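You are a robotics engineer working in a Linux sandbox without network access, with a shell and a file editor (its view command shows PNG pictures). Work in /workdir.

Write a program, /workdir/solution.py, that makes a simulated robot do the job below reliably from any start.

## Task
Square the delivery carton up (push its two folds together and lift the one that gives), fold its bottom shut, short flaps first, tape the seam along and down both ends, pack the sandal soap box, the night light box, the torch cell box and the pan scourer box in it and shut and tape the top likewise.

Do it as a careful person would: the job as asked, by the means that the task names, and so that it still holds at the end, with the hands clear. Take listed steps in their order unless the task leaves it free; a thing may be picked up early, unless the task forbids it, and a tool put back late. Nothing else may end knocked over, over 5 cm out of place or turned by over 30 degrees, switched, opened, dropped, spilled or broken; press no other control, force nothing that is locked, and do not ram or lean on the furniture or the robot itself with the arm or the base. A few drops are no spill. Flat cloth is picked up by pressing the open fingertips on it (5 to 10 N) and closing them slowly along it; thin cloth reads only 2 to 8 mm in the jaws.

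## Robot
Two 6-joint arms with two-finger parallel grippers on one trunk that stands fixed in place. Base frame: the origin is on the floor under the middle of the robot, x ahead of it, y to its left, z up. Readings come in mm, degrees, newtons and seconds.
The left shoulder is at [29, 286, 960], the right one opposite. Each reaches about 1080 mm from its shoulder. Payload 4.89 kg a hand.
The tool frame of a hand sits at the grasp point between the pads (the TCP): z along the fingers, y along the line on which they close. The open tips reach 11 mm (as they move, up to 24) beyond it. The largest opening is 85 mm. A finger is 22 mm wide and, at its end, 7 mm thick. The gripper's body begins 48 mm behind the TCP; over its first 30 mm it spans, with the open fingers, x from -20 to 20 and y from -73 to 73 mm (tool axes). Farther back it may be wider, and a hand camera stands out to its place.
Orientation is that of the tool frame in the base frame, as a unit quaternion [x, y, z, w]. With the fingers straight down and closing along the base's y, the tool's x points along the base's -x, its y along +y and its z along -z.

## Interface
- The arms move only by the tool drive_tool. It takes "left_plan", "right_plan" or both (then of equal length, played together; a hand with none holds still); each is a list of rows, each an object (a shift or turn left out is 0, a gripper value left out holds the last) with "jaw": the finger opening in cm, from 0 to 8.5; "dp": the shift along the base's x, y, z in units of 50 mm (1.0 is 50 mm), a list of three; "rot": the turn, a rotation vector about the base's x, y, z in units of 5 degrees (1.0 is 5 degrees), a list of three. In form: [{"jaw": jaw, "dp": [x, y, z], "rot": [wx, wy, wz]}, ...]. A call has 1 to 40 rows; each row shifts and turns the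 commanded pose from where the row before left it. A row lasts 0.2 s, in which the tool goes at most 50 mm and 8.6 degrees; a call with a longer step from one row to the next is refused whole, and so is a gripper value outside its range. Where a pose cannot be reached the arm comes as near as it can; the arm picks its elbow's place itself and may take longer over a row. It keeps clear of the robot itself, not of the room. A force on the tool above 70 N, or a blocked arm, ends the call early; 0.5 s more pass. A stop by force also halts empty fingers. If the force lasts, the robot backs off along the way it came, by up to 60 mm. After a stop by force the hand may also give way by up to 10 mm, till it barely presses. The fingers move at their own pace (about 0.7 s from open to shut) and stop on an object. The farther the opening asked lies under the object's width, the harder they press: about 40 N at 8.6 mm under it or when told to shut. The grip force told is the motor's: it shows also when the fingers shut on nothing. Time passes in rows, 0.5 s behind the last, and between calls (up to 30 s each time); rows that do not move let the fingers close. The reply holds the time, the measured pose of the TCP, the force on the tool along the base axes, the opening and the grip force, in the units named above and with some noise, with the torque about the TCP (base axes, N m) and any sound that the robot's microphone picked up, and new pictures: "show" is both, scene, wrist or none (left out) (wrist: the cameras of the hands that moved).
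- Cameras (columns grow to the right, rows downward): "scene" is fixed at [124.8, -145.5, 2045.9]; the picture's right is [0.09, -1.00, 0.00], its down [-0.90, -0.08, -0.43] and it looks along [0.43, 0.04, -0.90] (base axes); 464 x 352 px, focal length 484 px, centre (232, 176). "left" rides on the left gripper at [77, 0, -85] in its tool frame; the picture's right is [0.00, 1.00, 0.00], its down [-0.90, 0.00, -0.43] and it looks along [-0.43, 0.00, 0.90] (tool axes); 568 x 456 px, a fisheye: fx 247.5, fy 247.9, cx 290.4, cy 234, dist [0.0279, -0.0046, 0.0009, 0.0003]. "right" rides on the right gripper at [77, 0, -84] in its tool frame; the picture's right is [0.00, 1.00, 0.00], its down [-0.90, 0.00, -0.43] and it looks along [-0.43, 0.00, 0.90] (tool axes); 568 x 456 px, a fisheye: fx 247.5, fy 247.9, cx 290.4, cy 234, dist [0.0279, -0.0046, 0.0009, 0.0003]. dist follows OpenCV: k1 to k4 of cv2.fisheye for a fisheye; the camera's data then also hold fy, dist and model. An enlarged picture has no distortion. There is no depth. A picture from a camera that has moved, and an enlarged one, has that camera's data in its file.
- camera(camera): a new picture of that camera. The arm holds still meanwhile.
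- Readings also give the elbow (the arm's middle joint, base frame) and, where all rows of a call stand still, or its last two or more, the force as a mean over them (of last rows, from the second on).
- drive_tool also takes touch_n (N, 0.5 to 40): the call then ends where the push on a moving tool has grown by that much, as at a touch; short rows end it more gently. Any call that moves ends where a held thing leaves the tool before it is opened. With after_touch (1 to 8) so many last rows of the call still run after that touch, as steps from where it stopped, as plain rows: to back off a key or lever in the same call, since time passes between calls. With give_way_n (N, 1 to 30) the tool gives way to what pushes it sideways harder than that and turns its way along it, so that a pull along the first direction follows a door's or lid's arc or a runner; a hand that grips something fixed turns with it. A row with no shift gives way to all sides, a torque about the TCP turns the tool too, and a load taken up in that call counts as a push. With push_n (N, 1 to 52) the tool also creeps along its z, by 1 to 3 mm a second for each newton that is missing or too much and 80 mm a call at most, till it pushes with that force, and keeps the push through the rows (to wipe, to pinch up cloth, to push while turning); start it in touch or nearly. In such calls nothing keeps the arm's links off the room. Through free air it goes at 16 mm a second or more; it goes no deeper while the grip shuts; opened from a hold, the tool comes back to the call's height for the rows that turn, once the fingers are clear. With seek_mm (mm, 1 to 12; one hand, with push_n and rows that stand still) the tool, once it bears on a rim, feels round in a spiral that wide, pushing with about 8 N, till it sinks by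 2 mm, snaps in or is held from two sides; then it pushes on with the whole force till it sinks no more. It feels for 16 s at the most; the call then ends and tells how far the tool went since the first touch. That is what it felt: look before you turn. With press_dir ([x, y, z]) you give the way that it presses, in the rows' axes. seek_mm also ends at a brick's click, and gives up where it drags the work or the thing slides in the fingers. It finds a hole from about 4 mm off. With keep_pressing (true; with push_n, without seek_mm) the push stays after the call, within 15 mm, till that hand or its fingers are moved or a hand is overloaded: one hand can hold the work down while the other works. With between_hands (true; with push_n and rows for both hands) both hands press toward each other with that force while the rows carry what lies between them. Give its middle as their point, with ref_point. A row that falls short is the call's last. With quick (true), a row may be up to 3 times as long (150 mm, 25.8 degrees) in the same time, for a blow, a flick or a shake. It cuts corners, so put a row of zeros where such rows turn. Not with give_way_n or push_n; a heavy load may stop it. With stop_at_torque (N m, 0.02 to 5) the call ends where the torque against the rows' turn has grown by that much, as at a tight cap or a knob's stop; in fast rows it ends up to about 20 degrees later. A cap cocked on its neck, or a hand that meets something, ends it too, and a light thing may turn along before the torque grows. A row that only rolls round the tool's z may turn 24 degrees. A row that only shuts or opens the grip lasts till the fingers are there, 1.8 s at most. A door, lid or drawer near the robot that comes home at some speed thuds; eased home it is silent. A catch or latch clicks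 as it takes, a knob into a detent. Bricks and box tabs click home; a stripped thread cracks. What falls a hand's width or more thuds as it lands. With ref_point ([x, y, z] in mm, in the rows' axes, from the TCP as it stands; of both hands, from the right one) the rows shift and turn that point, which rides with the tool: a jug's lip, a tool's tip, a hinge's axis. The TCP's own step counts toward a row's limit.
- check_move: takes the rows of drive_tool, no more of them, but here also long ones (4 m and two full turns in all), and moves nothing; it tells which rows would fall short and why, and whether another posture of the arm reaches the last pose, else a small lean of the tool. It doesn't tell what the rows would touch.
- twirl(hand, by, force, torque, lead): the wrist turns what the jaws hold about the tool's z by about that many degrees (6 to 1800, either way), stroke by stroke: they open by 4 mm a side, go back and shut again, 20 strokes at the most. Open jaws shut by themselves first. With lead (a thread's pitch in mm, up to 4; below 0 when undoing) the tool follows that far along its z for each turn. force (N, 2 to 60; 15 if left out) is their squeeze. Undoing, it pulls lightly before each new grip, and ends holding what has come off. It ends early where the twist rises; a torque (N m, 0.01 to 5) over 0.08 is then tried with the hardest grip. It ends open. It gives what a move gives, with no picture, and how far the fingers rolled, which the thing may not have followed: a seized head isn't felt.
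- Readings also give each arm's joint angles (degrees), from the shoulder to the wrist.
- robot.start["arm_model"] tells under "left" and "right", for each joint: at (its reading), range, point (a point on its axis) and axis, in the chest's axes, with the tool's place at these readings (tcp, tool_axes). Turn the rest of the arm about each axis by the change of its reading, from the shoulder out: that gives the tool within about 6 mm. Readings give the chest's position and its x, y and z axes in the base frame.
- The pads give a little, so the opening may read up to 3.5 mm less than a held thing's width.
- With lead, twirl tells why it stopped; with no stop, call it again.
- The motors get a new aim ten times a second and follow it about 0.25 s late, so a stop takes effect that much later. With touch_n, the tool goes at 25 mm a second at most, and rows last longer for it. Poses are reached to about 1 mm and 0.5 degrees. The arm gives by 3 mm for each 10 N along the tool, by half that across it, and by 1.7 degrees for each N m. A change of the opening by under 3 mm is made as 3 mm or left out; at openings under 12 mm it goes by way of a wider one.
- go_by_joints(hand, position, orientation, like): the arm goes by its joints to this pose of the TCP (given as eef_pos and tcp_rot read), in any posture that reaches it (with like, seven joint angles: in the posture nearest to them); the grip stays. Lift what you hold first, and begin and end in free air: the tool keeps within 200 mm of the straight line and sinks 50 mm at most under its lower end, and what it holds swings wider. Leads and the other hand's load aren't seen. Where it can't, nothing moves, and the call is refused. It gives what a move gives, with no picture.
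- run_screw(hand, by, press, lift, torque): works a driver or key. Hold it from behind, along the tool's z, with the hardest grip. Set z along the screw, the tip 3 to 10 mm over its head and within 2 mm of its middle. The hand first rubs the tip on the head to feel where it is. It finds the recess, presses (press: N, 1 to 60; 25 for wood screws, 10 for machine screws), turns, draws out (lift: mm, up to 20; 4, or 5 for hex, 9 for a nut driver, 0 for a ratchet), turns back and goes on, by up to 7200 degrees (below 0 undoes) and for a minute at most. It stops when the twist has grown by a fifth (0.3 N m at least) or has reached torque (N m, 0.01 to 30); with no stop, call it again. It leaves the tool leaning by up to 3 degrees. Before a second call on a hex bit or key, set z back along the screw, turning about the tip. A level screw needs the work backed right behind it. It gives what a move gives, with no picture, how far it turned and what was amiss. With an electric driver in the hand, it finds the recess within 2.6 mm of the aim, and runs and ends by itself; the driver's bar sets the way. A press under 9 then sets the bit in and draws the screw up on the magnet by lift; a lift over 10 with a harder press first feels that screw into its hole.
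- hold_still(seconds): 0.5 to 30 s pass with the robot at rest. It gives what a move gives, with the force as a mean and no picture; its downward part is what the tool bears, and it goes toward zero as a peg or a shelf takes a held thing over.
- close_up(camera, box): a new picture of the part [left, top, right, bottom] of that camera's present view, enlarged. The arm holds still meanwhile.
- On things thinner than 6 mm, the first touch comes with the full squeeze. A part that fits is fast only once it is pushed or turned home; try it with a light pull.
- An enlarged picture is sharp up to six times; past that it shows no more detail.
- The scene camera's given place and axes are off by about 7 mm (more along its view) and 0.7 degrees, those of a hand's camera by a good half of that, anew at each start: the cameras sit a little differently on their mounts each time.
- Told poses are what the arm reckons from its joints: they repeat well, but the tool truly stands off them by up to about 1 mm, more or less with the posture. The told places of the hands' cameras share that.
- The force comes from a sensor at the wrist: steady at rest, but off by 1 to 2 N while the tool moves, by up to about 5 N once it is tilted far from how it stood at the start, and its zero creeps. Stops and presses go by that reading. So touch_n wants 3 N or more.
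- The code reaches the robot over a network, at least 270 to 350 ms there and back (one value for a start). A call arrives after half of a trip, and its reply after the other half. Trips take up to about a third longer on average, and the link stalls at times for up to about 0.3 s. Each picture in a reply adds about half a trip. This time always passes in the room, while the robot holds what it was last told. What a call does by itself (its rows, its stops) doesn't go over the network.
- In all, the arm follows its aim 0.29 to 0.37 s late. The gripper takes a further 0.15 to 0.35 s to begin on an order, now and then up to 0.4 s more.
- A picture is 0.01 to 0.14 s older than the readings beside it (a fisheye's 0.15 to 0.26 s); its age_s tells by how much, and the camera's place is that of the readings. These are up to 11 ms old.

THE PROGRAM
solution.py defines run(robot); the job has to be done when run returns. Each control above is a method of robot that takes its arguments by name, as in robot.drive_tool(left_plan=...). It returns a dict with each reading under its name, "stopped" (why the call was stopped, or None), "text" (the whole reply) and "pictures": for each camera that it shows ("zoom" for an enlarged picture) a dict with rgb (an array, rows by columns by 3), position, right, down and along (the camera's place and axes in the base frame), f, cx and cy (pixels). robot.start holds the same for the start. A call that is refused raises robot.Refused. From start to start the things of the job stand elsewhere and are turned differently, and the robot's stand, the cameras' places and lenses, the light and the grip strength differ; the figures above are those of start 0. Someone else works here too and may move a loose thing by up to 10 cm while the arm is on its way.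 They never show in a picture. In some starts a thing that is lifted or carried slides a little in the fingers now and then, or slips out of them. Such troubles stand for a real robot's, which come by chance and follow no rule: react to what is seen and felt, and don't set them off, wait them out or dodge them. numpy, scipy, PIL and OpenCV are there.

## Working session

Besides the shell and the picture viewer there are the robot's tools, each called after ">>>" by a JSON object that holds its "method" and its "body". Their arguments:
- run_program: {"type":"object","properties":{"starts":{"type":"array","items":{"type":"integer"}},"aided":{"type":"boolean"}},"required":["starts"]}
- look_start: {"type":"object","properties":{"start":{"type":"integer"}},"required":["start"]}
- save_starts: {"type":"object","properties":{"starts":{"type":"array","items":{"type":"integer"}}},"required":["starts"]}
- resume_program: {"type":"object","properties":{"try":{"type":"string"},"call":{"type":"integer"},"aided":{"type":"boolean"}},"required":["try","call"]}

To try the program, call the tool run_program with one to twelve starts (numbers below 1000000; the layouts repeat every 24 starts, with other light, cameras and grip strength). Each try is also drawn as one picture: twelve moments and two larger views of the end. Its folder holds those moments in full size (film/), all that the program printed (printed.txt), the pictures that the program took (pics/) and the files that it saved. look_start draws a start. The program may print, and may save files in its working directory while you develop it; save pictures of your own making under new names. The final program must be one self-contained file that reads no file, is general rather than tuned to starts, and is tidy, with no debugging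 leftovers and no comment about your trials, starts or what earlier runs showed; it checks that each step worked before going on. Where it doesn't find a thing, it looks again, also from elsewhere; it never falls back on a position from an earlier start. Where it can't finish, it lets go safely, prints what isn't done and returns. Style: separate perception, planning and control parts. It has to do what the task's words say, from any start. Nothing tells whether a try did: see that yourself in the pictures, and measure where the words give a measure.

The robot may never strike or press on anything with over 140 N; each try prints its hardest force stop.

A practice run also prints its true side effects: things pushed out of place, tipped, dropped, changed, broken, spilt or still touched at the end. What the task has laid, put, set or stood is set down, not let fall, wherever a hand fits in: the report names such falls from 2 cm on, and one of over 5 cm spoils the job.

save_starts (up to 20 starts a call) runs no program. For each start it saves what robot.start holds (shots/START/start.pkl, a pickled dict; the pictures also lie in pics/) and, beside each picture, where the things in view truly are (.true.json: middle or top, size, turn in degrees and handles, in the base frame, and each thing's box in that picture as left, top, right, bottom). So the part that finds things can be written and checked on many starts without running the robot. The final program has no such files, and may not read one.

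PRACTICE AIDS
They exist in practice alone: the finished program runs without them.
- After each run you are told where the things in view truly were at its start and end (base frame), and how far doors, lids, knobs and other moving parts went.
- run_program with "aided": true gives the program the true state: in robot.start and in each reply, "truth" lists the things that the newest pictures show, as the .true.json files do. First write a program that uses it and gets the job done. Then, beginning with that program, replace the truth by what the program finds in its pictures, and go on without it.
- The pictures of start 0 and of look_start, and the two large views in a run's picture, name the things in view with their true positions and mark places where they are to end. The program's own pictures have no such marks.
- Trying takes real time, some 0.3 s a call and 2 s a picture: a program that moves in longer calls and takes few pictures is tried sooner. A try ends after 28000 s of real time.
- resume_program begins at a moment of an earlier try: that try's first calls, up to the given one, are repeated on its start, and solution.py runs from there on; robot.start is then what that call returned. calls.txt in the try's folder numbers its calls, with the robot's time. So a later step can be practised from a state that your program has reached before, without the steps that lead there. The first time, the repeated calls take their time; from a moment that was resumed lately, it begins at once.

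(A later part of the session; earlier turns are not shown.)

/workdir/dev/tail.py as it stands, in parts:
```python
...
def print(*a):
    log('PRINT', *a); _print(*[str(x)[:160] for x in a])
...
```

View /workdir/tmp/m.png

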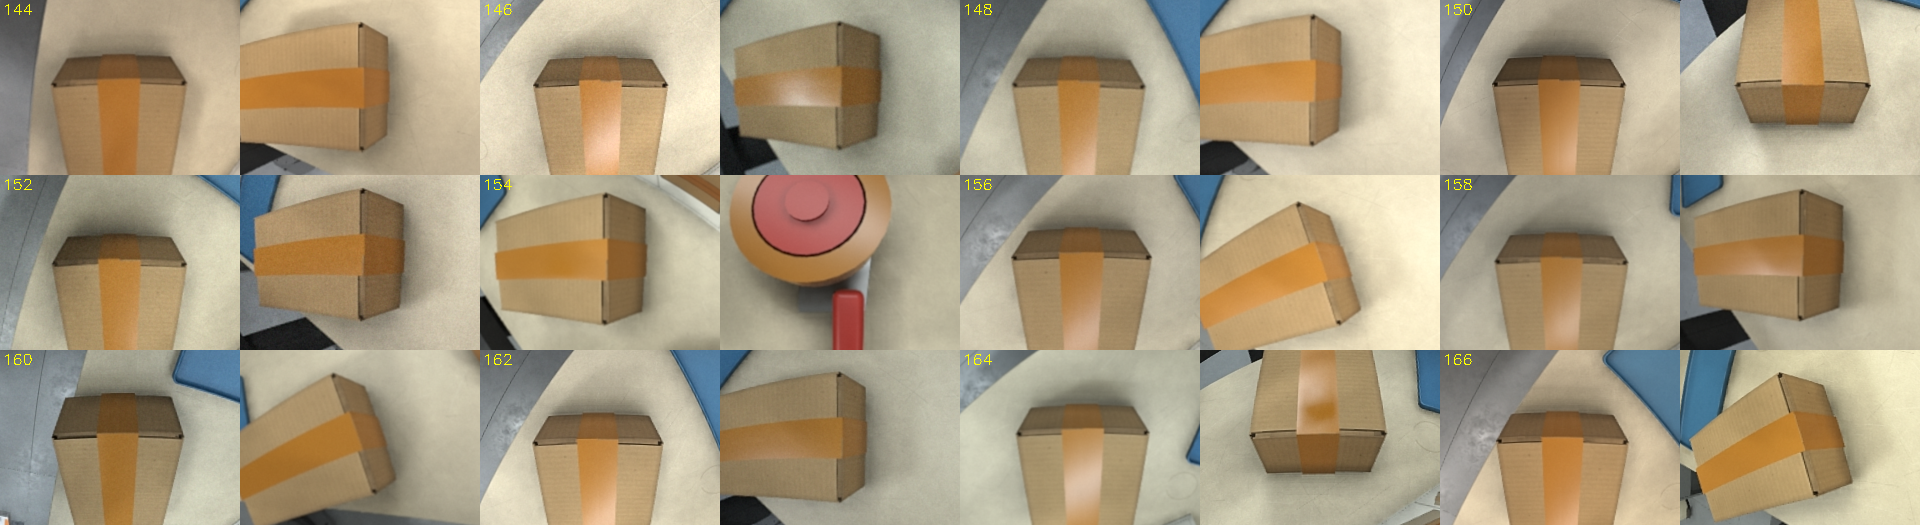

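```bash
cd /workdir && cat > dev/ends2.py <<'E'
# without a log: bottom tape (L,R), packed carton, top tape (L,R)
import sys,glob,os,cv2,numpy as np
rows=[]
for d in sorted(glob.glob(f'/workdir/runs/{sys.argv[1]}*')):
    F=[f for f in sorted(glob.glob(d+'/pics/*.png')) if not os.path.basename(f).startswith('000')]
    I=[cv2.imread(f) for f in F]; H=[cv2.cvtColor(i,cv2.COLOR_BGR2HSV) for i in I]
    red=[(((h[...,0]<6)|(h[...,0]>172))&(h[...,1]>110)&(h[...,2]>50))[:250,200:380].mean() for h in H]
    green=[((abs(h[...,0].astype(int)-70)<14)&(h[...,1]>120)&(h[...,2]>50)).sum() for h in H]
    after=[k+1 for k in range(len(F)-2) if 'right' in F[k] and red[k]>.2 and 'left' in F[k+1] and 'right' in F[k+2] and red[k+2]<.1]
    g=max(k for k in range(len(F)) if green[k]>500 and 'left' in F[k])
    ims=[cv2.resize(I[k][20:260,130:450],(280,210)) for k in (after[0],after[0]+1,g-2,g,after[-1],after[-1]+1)]
    cv2.putText(ims[0],d.split('start')[-1]+' '+str(after),(2,14),0,0.5,(0,255,255),1)
    rows.append(np.hstack(ims))
cv2.imwrite('/workdir/tmp/m.png',np.vstack(rows[:6])); cv2.imwrite('/workdir/tmp/m2.png',np.vstack(rows[6:]))
E
python3 dev/ends2.py 072
```

```text
Traceback (most recent call last):
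  File "/workdir/dev/ends2.py", line 11, in <module>
    ims=[cv2.resize(I[k][20:260,130:450],(280,210)) for k in (after[0],after[0]+1,g-2,g,after[-1],after[-1]+1)]
                                                              ~~~~~^^^
IndexError: list index out of range
```

View /workdir/tmp/m.png

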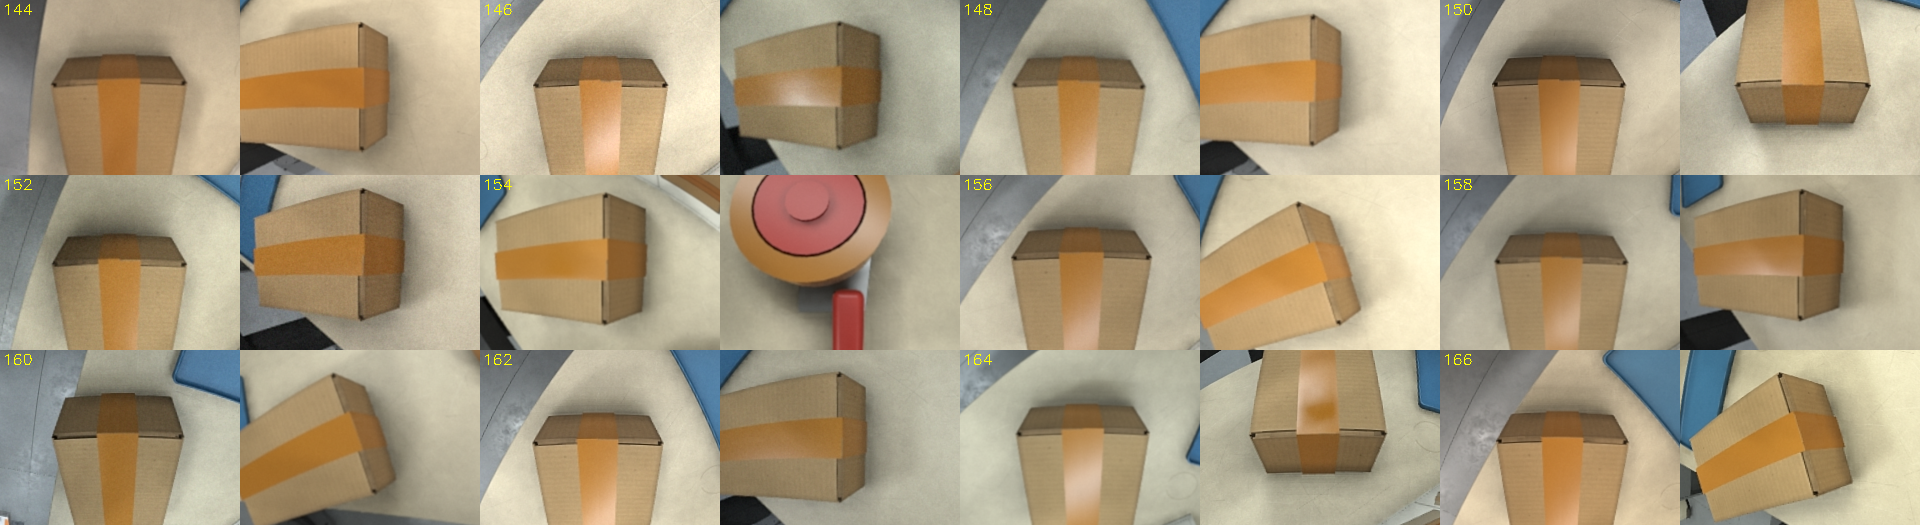

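View /workdir/tmp/m2.png

```text
The path /workdir/tmp/m2.png does not exist. Please provide a valid path.
```

```bash
cd /workdir && python3 - <<'E'
s=open('dev/ends2.py').read()
s=s.replace("[:250,200:380].mean()","[170:400,270:310].mean()")
s=s.replace("    g=max(","    after=[k for k in after if not any('right' in F[j] and red[j]>.2 for j in range(k,min(k+3,len(F))))] if len(after)>2 else after\n    print(d[-3:],after,[(k,round(float(r),2)) for k,r in enumerate(red) if r>.1])\n    g=max(")
open('dev/ends2.py','w').write(s)
E
python3 dev/ends2.py 072 | cut -c1-120
```

```text
144 [33, 78] [(27, 0.58), (28, 0.64), (30, 0.29), (31, 0.31), (32, 0.66), (72, 0.57), (73, 0.64), (75, 0.3), (76, 0.29),
146 [29, 74] [(23, 0.53), (24, 0.61), (26, 0.3), (27, 0.33), (28, 0.61), (68, 0.53), (69, 0.56), (71, 0.29), (72, 0.29),
148 [29, 39, 88] [(23, 0.5), (24, 0.54), (26, 0.23), (27, 0.25), (28, 0.55), (33, 0.53), (34, 0.56), (36, 0.27), (37, 0.
150 [25, 42, 87] [(23, 0.6), (24, 0.54), (34, 0.59), (35, 0.6), (36, 0.59), (37, 0.54), (39, 0.29), (40, 0.29), (41, 0.5
152 [29, 77] [(23, 0.6), (24, 0.56), (26, 0.32), (27, 0.33), (28, 0.57), (71, 0.6), (72, 0.56), (74, 0.3), (75, 0.3), (7
154 [8, 38] [(7, 0.46), (32, 0.54), (33, 0.55), (35, 0.36), (36, 0.35), (37, 0.55), (77, 0.56), (78, 0.55), (80, 0.4), (
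156 [33, 45, 107] [(27, 0.55), (28, 0.67), (30, 0.39), (31, 0.4), (32, 0.69), (43, 0.54), (44, 0.8), (101, 0.56), (102, 
158 [29, 78] [(23, 0.57), (24, 0.62), (26, 0.31), (27, 0.29), (28, 0.65), (72, 0.58), (73, 0.65), (75, 0.3), (76, 0.29),
160 [45, 98] [(39, 0.47), (40, 0.49), (42, 0.19), (43, 0.18), (44, 0.49), (48, 0.13), (92, 0.48), (93, 0.5), (95, 0.18),
162 [29, 74] [(23, 0.57), (24, 0.6), (26, 0.3), (27, 0.28), (28, 0.61), (68, 0.57), (69, 0.58), (71, 0.33), (72, 0.33), 
164 [33, 82] [(27, 0.57), (28, 0.66), (30, 0.43), (31, 0.42), (32, 0.65), (76, 0.58), (77, 0.66), (79, 0.49), (80, 0.41)
166 [37, 86] [(31, 0.55), (32, 0.67), (34, 0.4), (35, 0.31), (36, 0.67), (80, 0.55), (81, 0.67), (83, 0.37), (84, 0.41),
```

View /workdir/tmp/m.png

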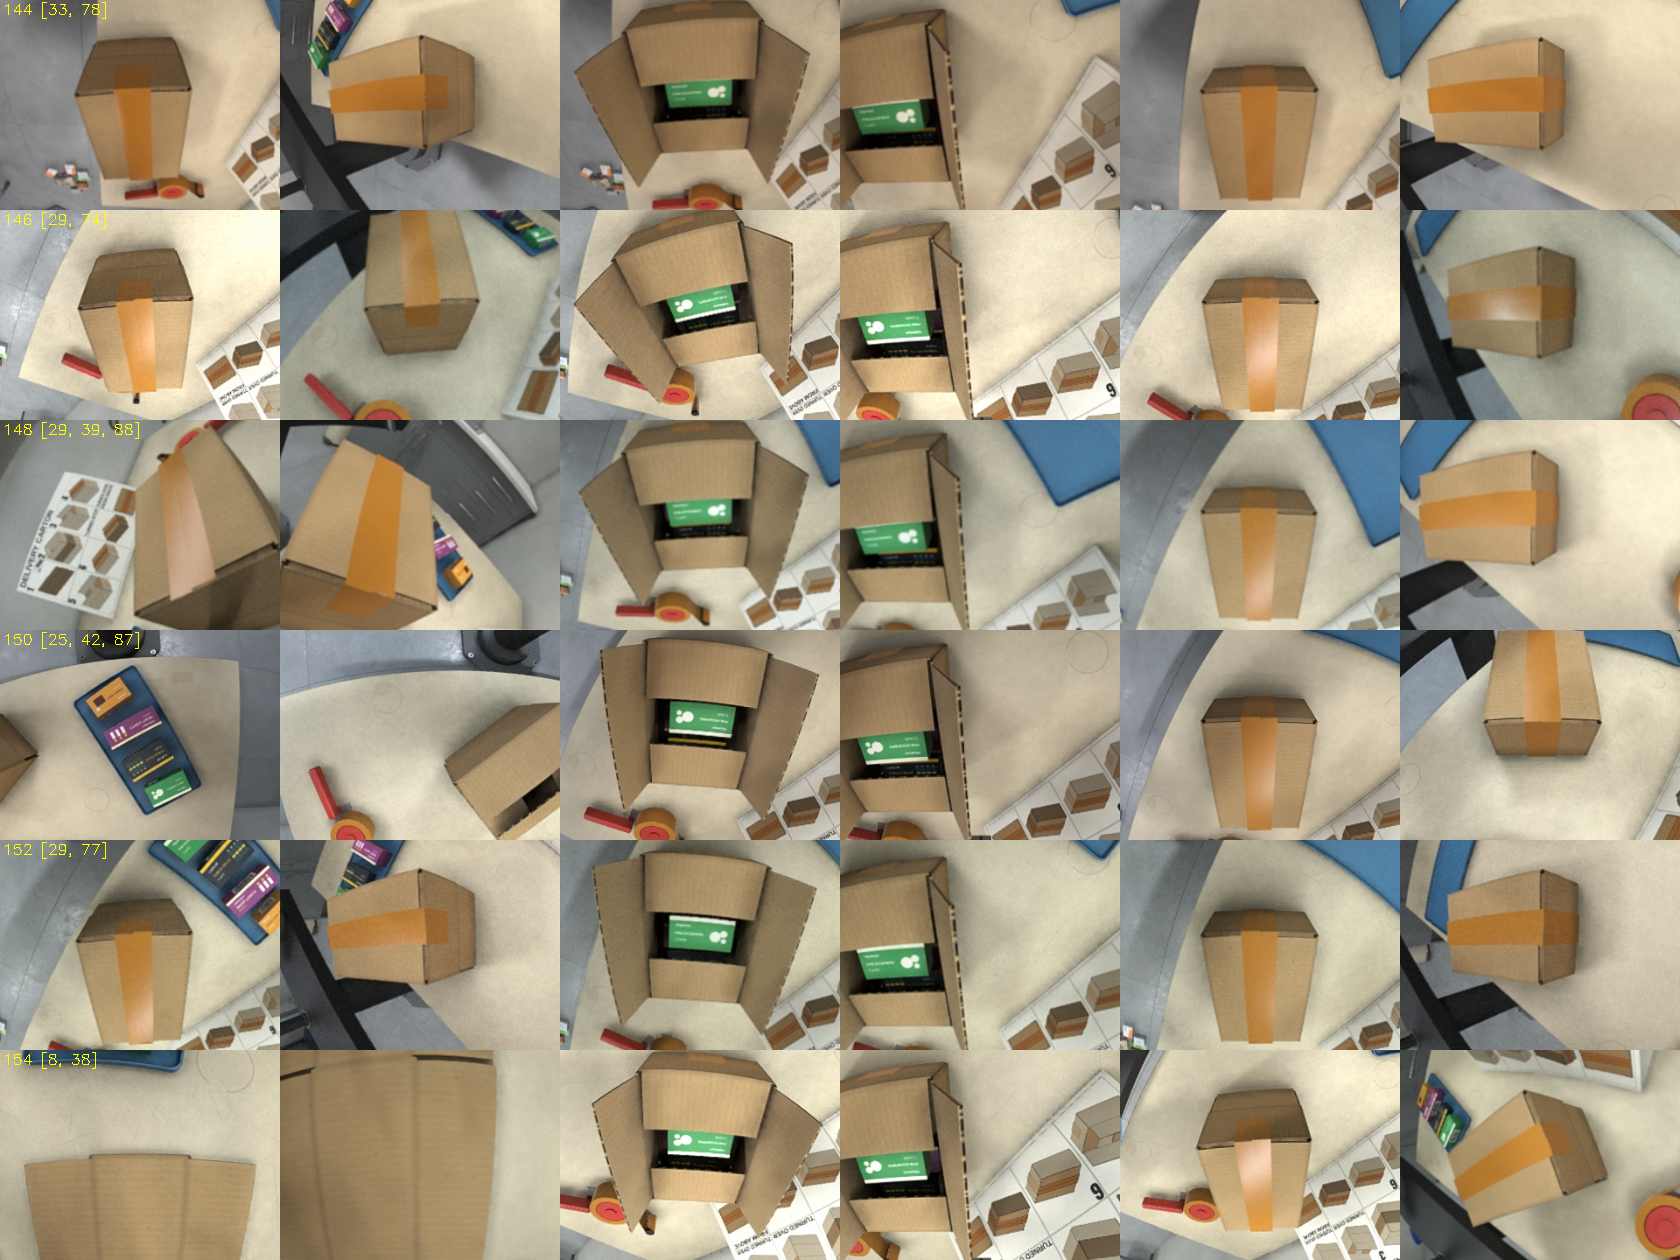

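View /workdir/tmp/m2.png

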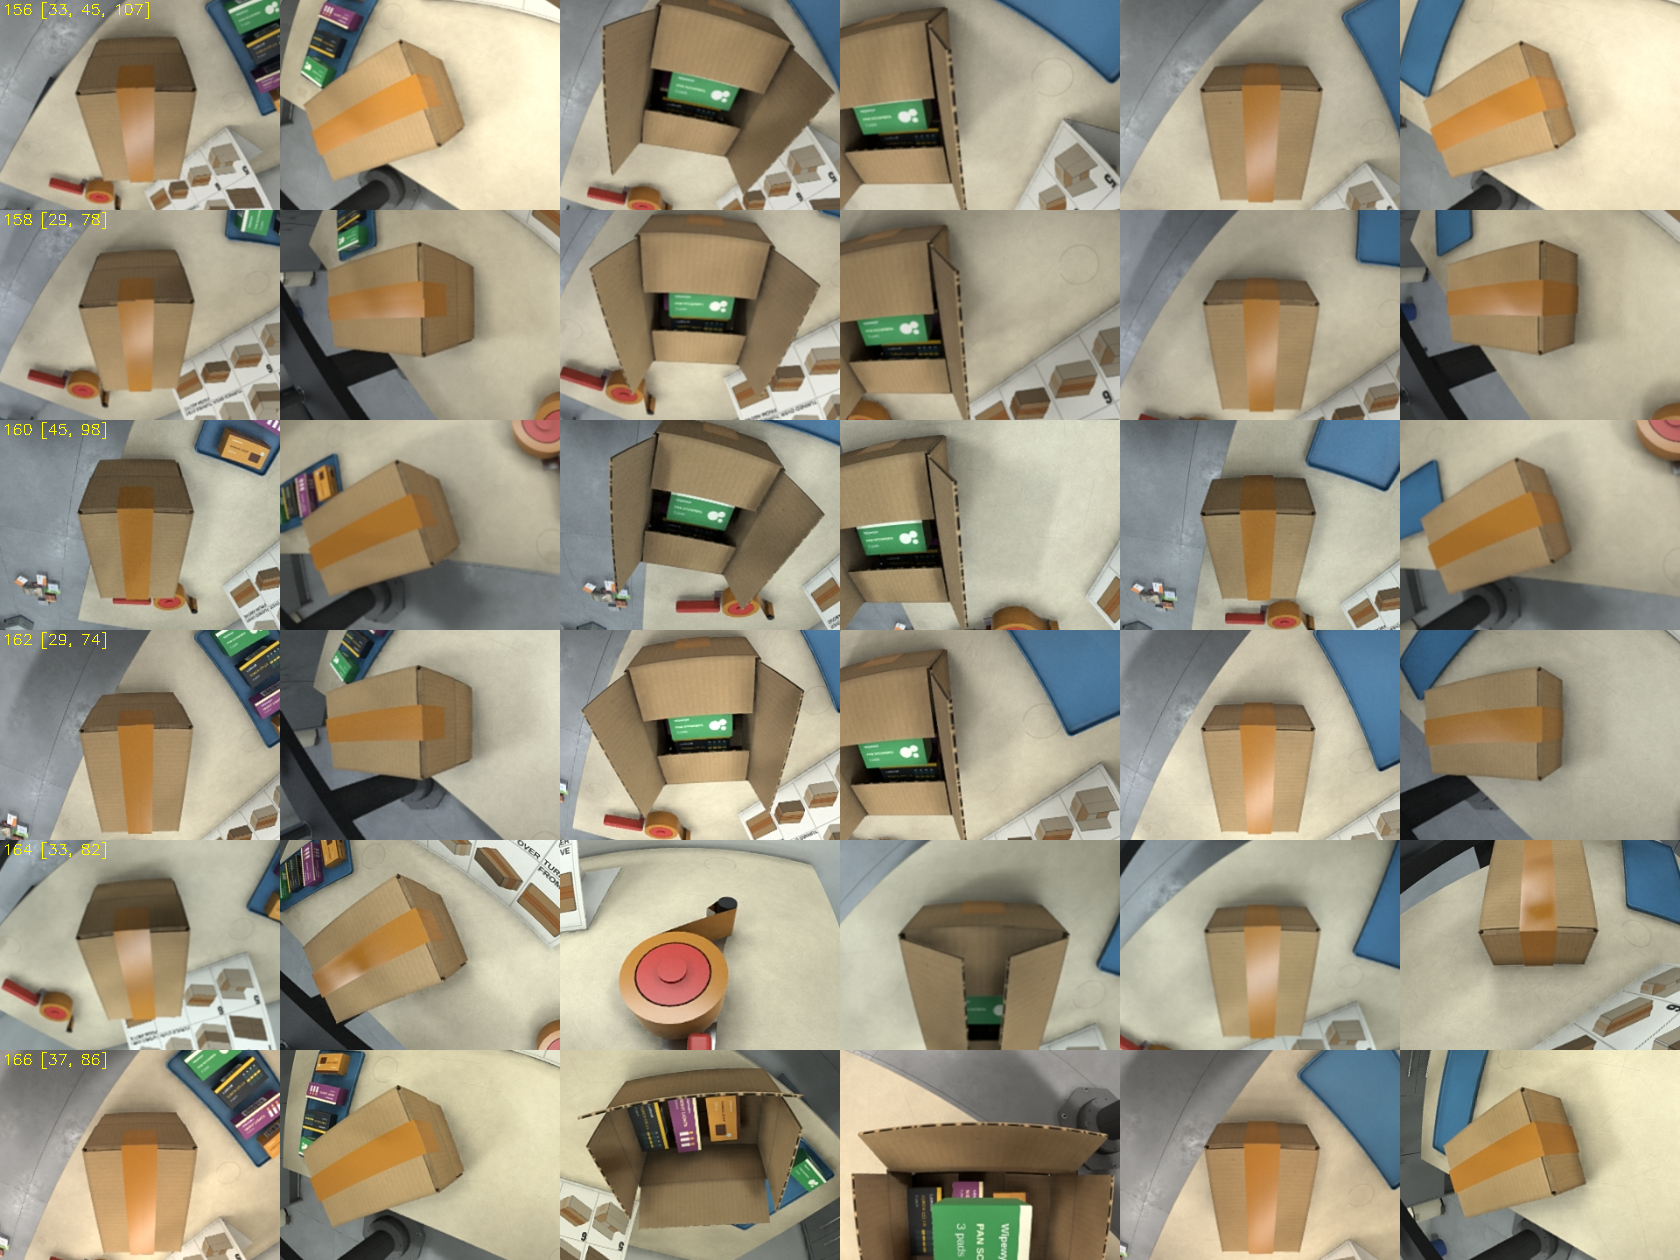

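```bash
cd /workdir; md5sum solution.py tmp/final_072.py; cat dev/ends2.py; ls -d tries/072* runs/072* 2>/dev/null; ls
```

```text
4eeaeb6aa0d331656dde38ac3399c7c3  solution.py
4eeaeb6aa0d331656dde38ac3399c7c3  tmp/final_072.py
# without a log: bottom tape (L,R), packed carton, top tape (L,R)
import sys,glob,os,cv2,numpy as np
rows=[]
for d in sorted(glob.glob(f'/workdir/runs/{sys.argv[1]}*')):
    F=[f for f in sorted(glob.glob(d+'/pics/*.png')) if not os.path.basename(f).startswith('000')]
    I=[cv2.imread(f) for f in F]; H=[cv2.cvtColor(i,cv2.COLOR_BGR2HSV) for i in I]
    red=[(((h[...,0]<6)|(h[...,0]>172))&(h[...,1]>110)&(h[...,2]>50))[170:400,270:310].mean() for h in H]
    green=[((abs(h[...,0].astype(int)-70)<14)&(h[...,1]>120)&(h[...,2]>50)).sum() for h in H]
    after=[k+1 for k in range(len(F)-2) if 'right' in F[k] and red[k]>.2 and 'left' in F[k+1] and 'right' in F[k+2] and red[k+2]<.1]
    after=[k for k in after if not any('right' in F[j] and red[j]>.2 for j in range(k,min(k+3,len(F))))] if len(after)>2 else after
    print(d[-3:],after,[(k,round(float(r),2)) for k,r in enumerate(red) if r>.1])
    g=max(k for k in range(len(F)) if green[k]>500 and 'left' in F[k])
    ims=[cv2.resize(I[k][20:260,130:450],(280,210)) for k in (after[0],after[0]+1,g-2,g,after[-1],after[-1]+1)]
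    cv2.putText(ims[0],d.split('start')[-1]+' '+str(after),(2,14),0,0.5,(0,255,255),1)
    rows.append(np.hstack(ims))
cv2.imwrite('/workdir/tmp/m.png',np.vstack(rows[:6])); cv2.imwrite('/workdir/tmp/m2.png',np.vstack(rows[6:]))
runs/072_start144
runs/072_start146
runs/072_start148
runs/072_start150
runs/072_start152
runs/072_start154
runs/072_start156
runs/072_start158
runs/072_start160
runs/072_start162
runs/072_start164
runs/072_start166
__pycache__
dev
pics
runs
shots
solution.py
src
start0
tmp
```

```bash
cd /workdir; cat > tmp/rest.py <<'E'
import glob,os,cv2,numpy as np
def F(s): return [f for f in sorted(glob.glob(f'/workdir/runs/072_start{s}/pics/*.png')) if not os.path.basename(f).startswith('000')]
ims=[]
for s,ks in ((148,(39,40)),(150,(42,43)),(154,(-3,-2))):
    f=F(s)
    for k in ks:
        i=cv2.resize(cv2.imread(f[k])[10:280,110:470],(560,420))
        cv2.putText(i,f'{s} {os.path.basename(f[k])}',(4,18),0,0.6,(0,255,255),2); ims.append(i)
cv2.imwrite('/workdir/tmp/rest.png',np.vstack([np.hstack(ims[j:j+2]) for j in (0,2,4)]))
E
python3 tmp/rest.py; ls runs/072_start152; for s in 148 150 152 156 158; do echo "== $s"; cat runs/072_start$s/printed.txt; done
```

```text
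calls.txt
film
film.png
pics
printed.txt
solution.py
== 148
Could not tape the bottom: right hand out of reach, approached as far as the arm can: row 11 (row 11: the arm would meet the other arm; short by 4.0 mm and 0.0 degrees)
The carton is packed and taped.
== 150
Could not tape the bottom: what the right hand held has slipped out
The carton is packed and taped.
== 152
Could not pack the night light box: what the left hand held has slipped out
The carton is packed and taped.
== 156
Could not pack the torch cell box: what the left hand held has slipped out
Could not pack the pan scourer box: what the left hand held has slipped out
The carton is packed and taped.
== 158
Could not pack the night light box: what the right hand held has slipped out
The carton is packed and taped.
```

View /workdir/tmp/rest.png

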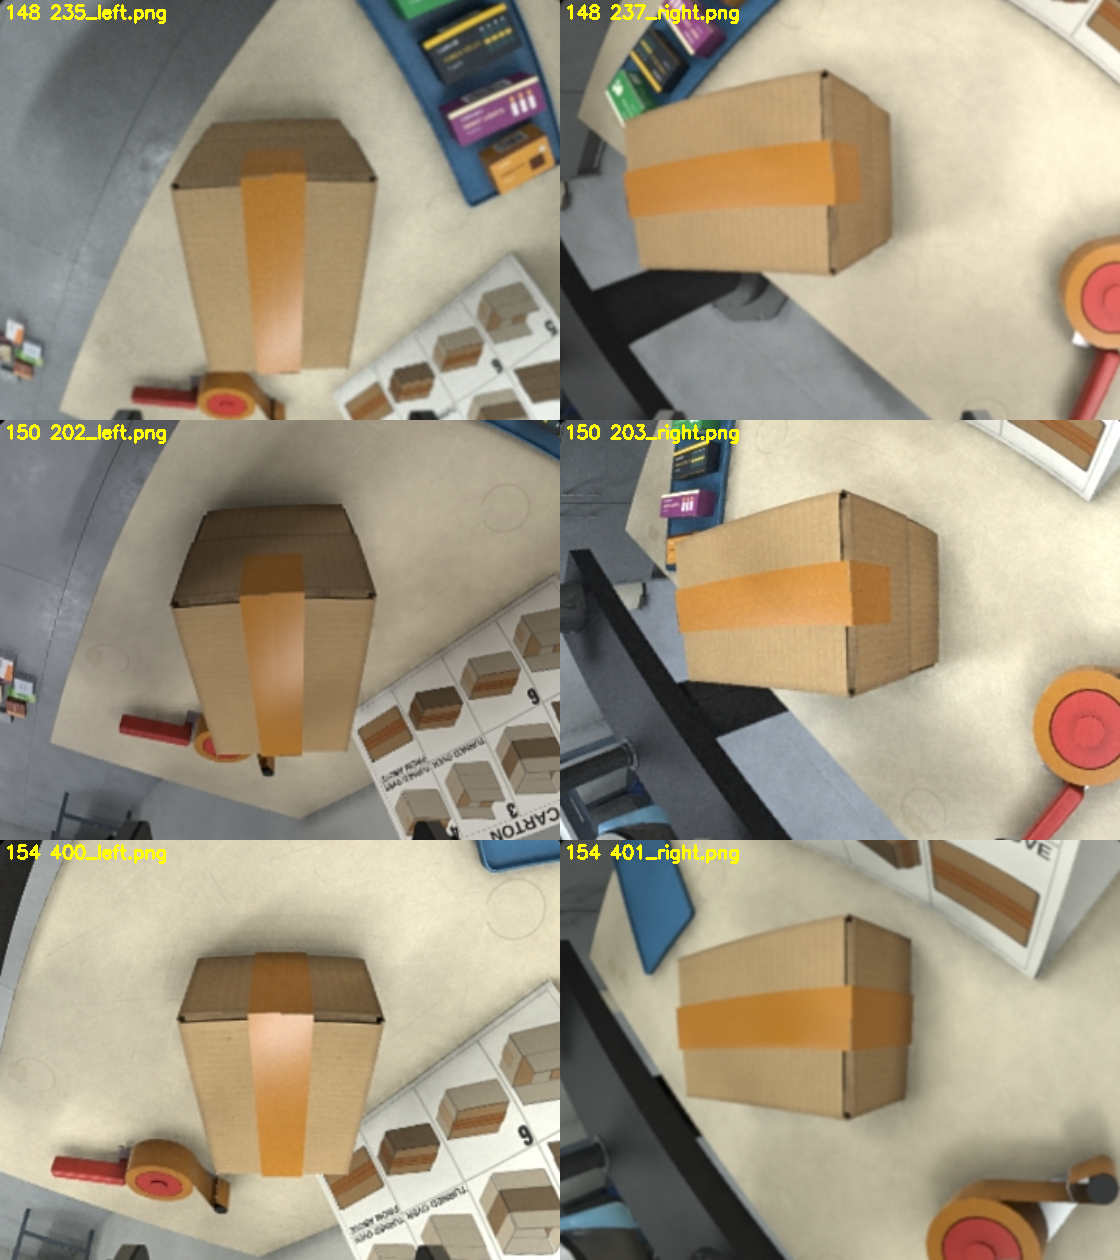

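```bash
cd /workdir; ls runs/072_start152/film; cat > tmp/rest2.py <<'E'
import glob,os,cv2,numpy as np
rows=[]
for s in (152,156,158):
    F=[f for f in sorted(glob.glob(f'/workdir/runs/072_start{s}/pics/*.png')) if not os.path.basename(f).startswith('000')]
    I=[cv2.imread(f) for f in F]; H=[cv2.cvtColor(i,cv2.COLOR_BGR2HSV) for i in I]
    green=[((abs(h[...,0].astype(int)-70)<14)&(h[...,1]>120)&(h[...,2]>50)).sum() for h in H]
    g=max(k for k in range(len(F)) if green[k]>500 and 'left' in F[k])
    ims=[]
    for k in range(g-17,g+1):
        i=cv2.resize(I[k],(300,240)); cv2.putText(i,f'{s} {os.path.basename(F[k])}',(2,14),0,0.45,(0,255,255),1); ims.append(i)
    cv2.imwrite(f'/workdir/tmp/pk{s}.png',np.vstack([np.hstack(ims[j:j+6]) for j in (0,6,12)]))
E
python3 tmp/rest2.py
```

```text
00_0s.png
01_39s.png
02_72s.png
03_129s.png
04_173s.png
05_251s.png
06_321s.png
07_460s.png
08_570s.png
09_790s.png
10_927s.png
11_1054s.png
```

View /workdir/tmp/pk152.png

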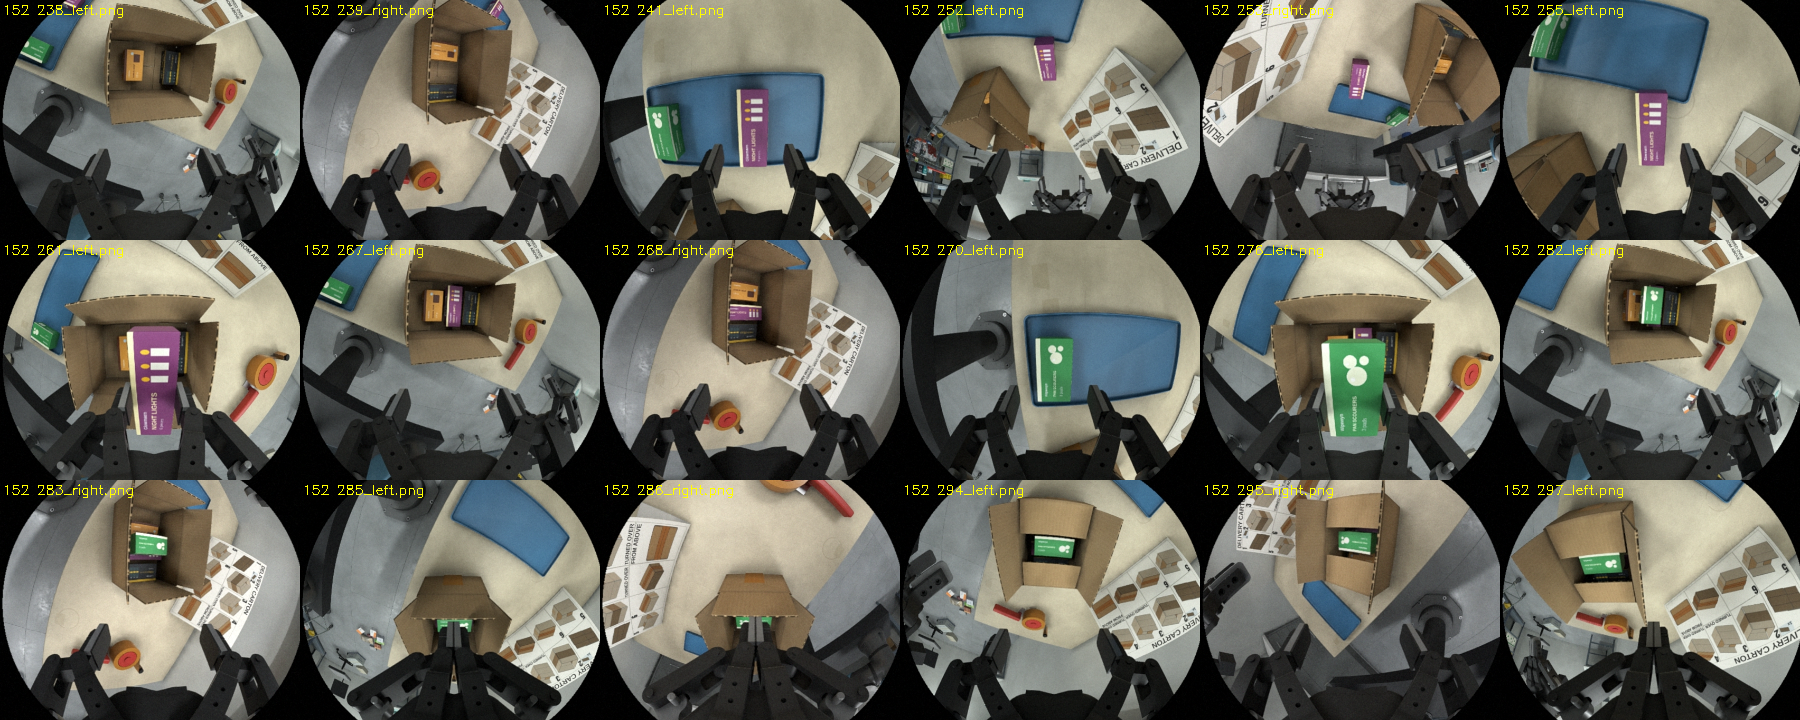

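View /workdir/tmp/pk156.png

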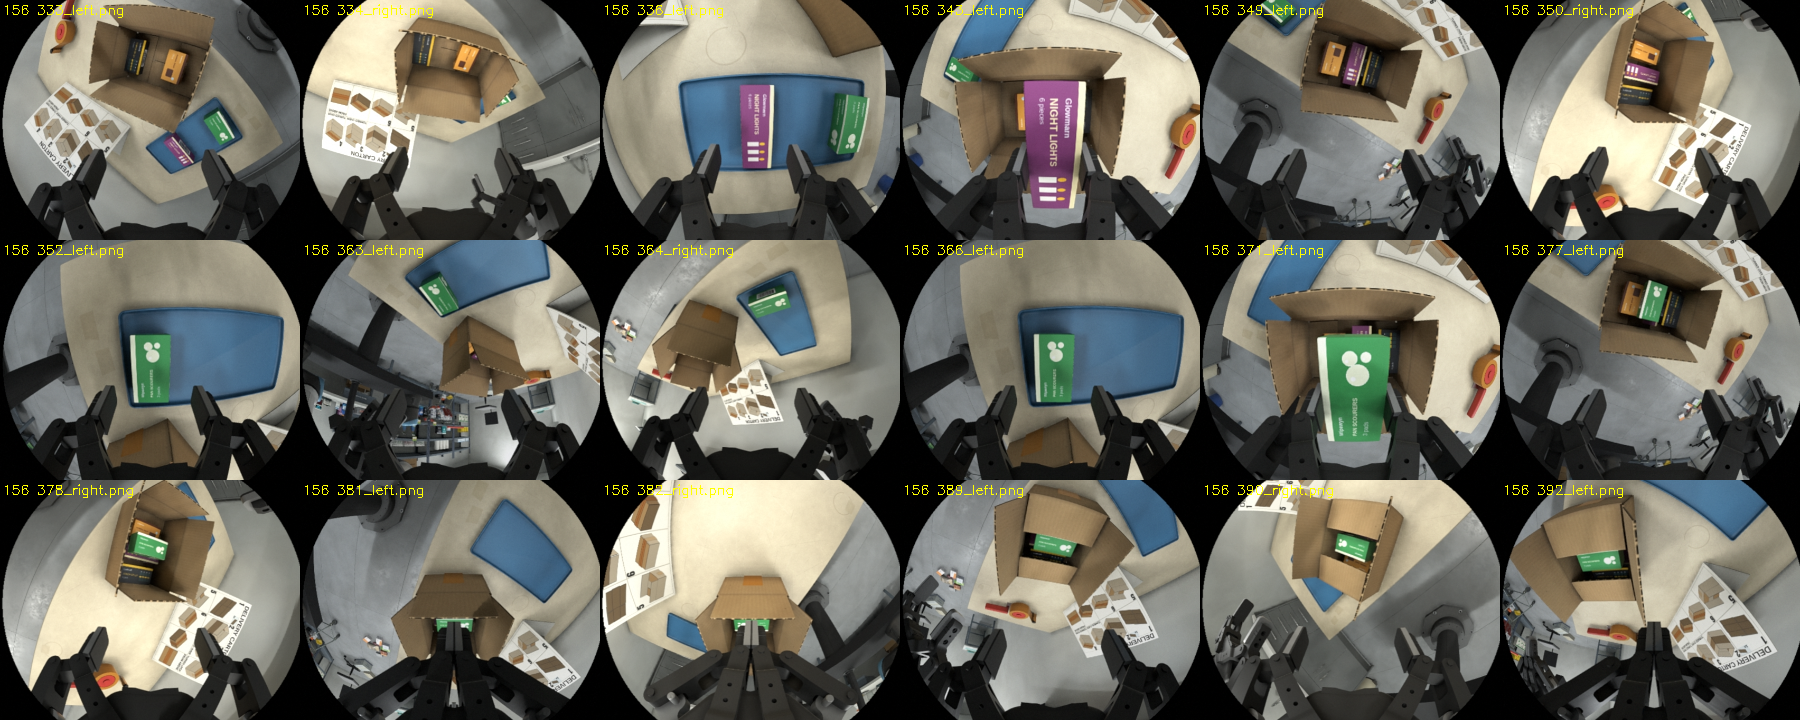

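View /workdir/tmp/pk158.png

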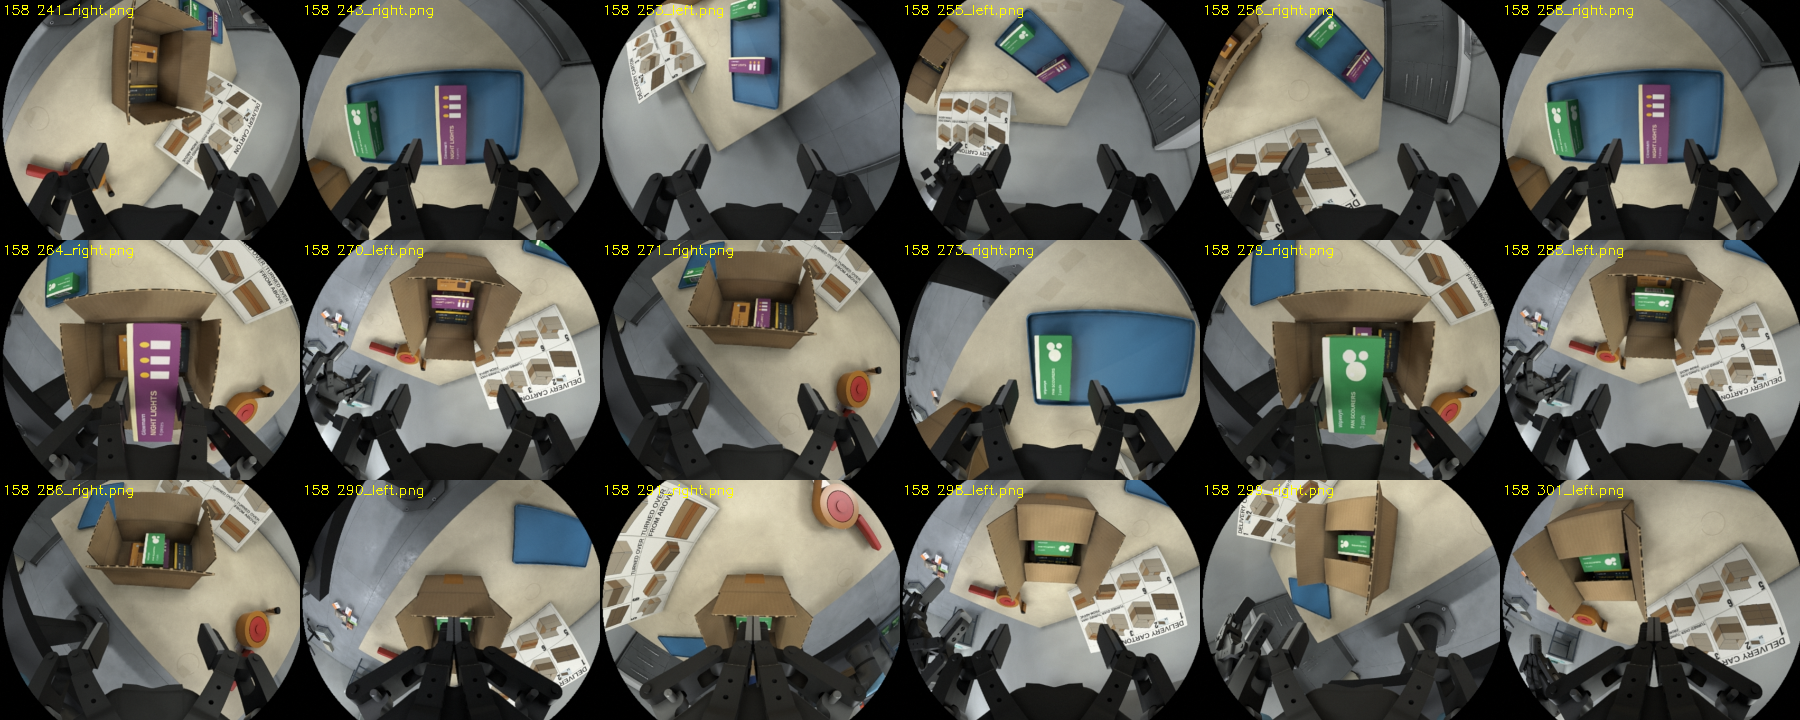

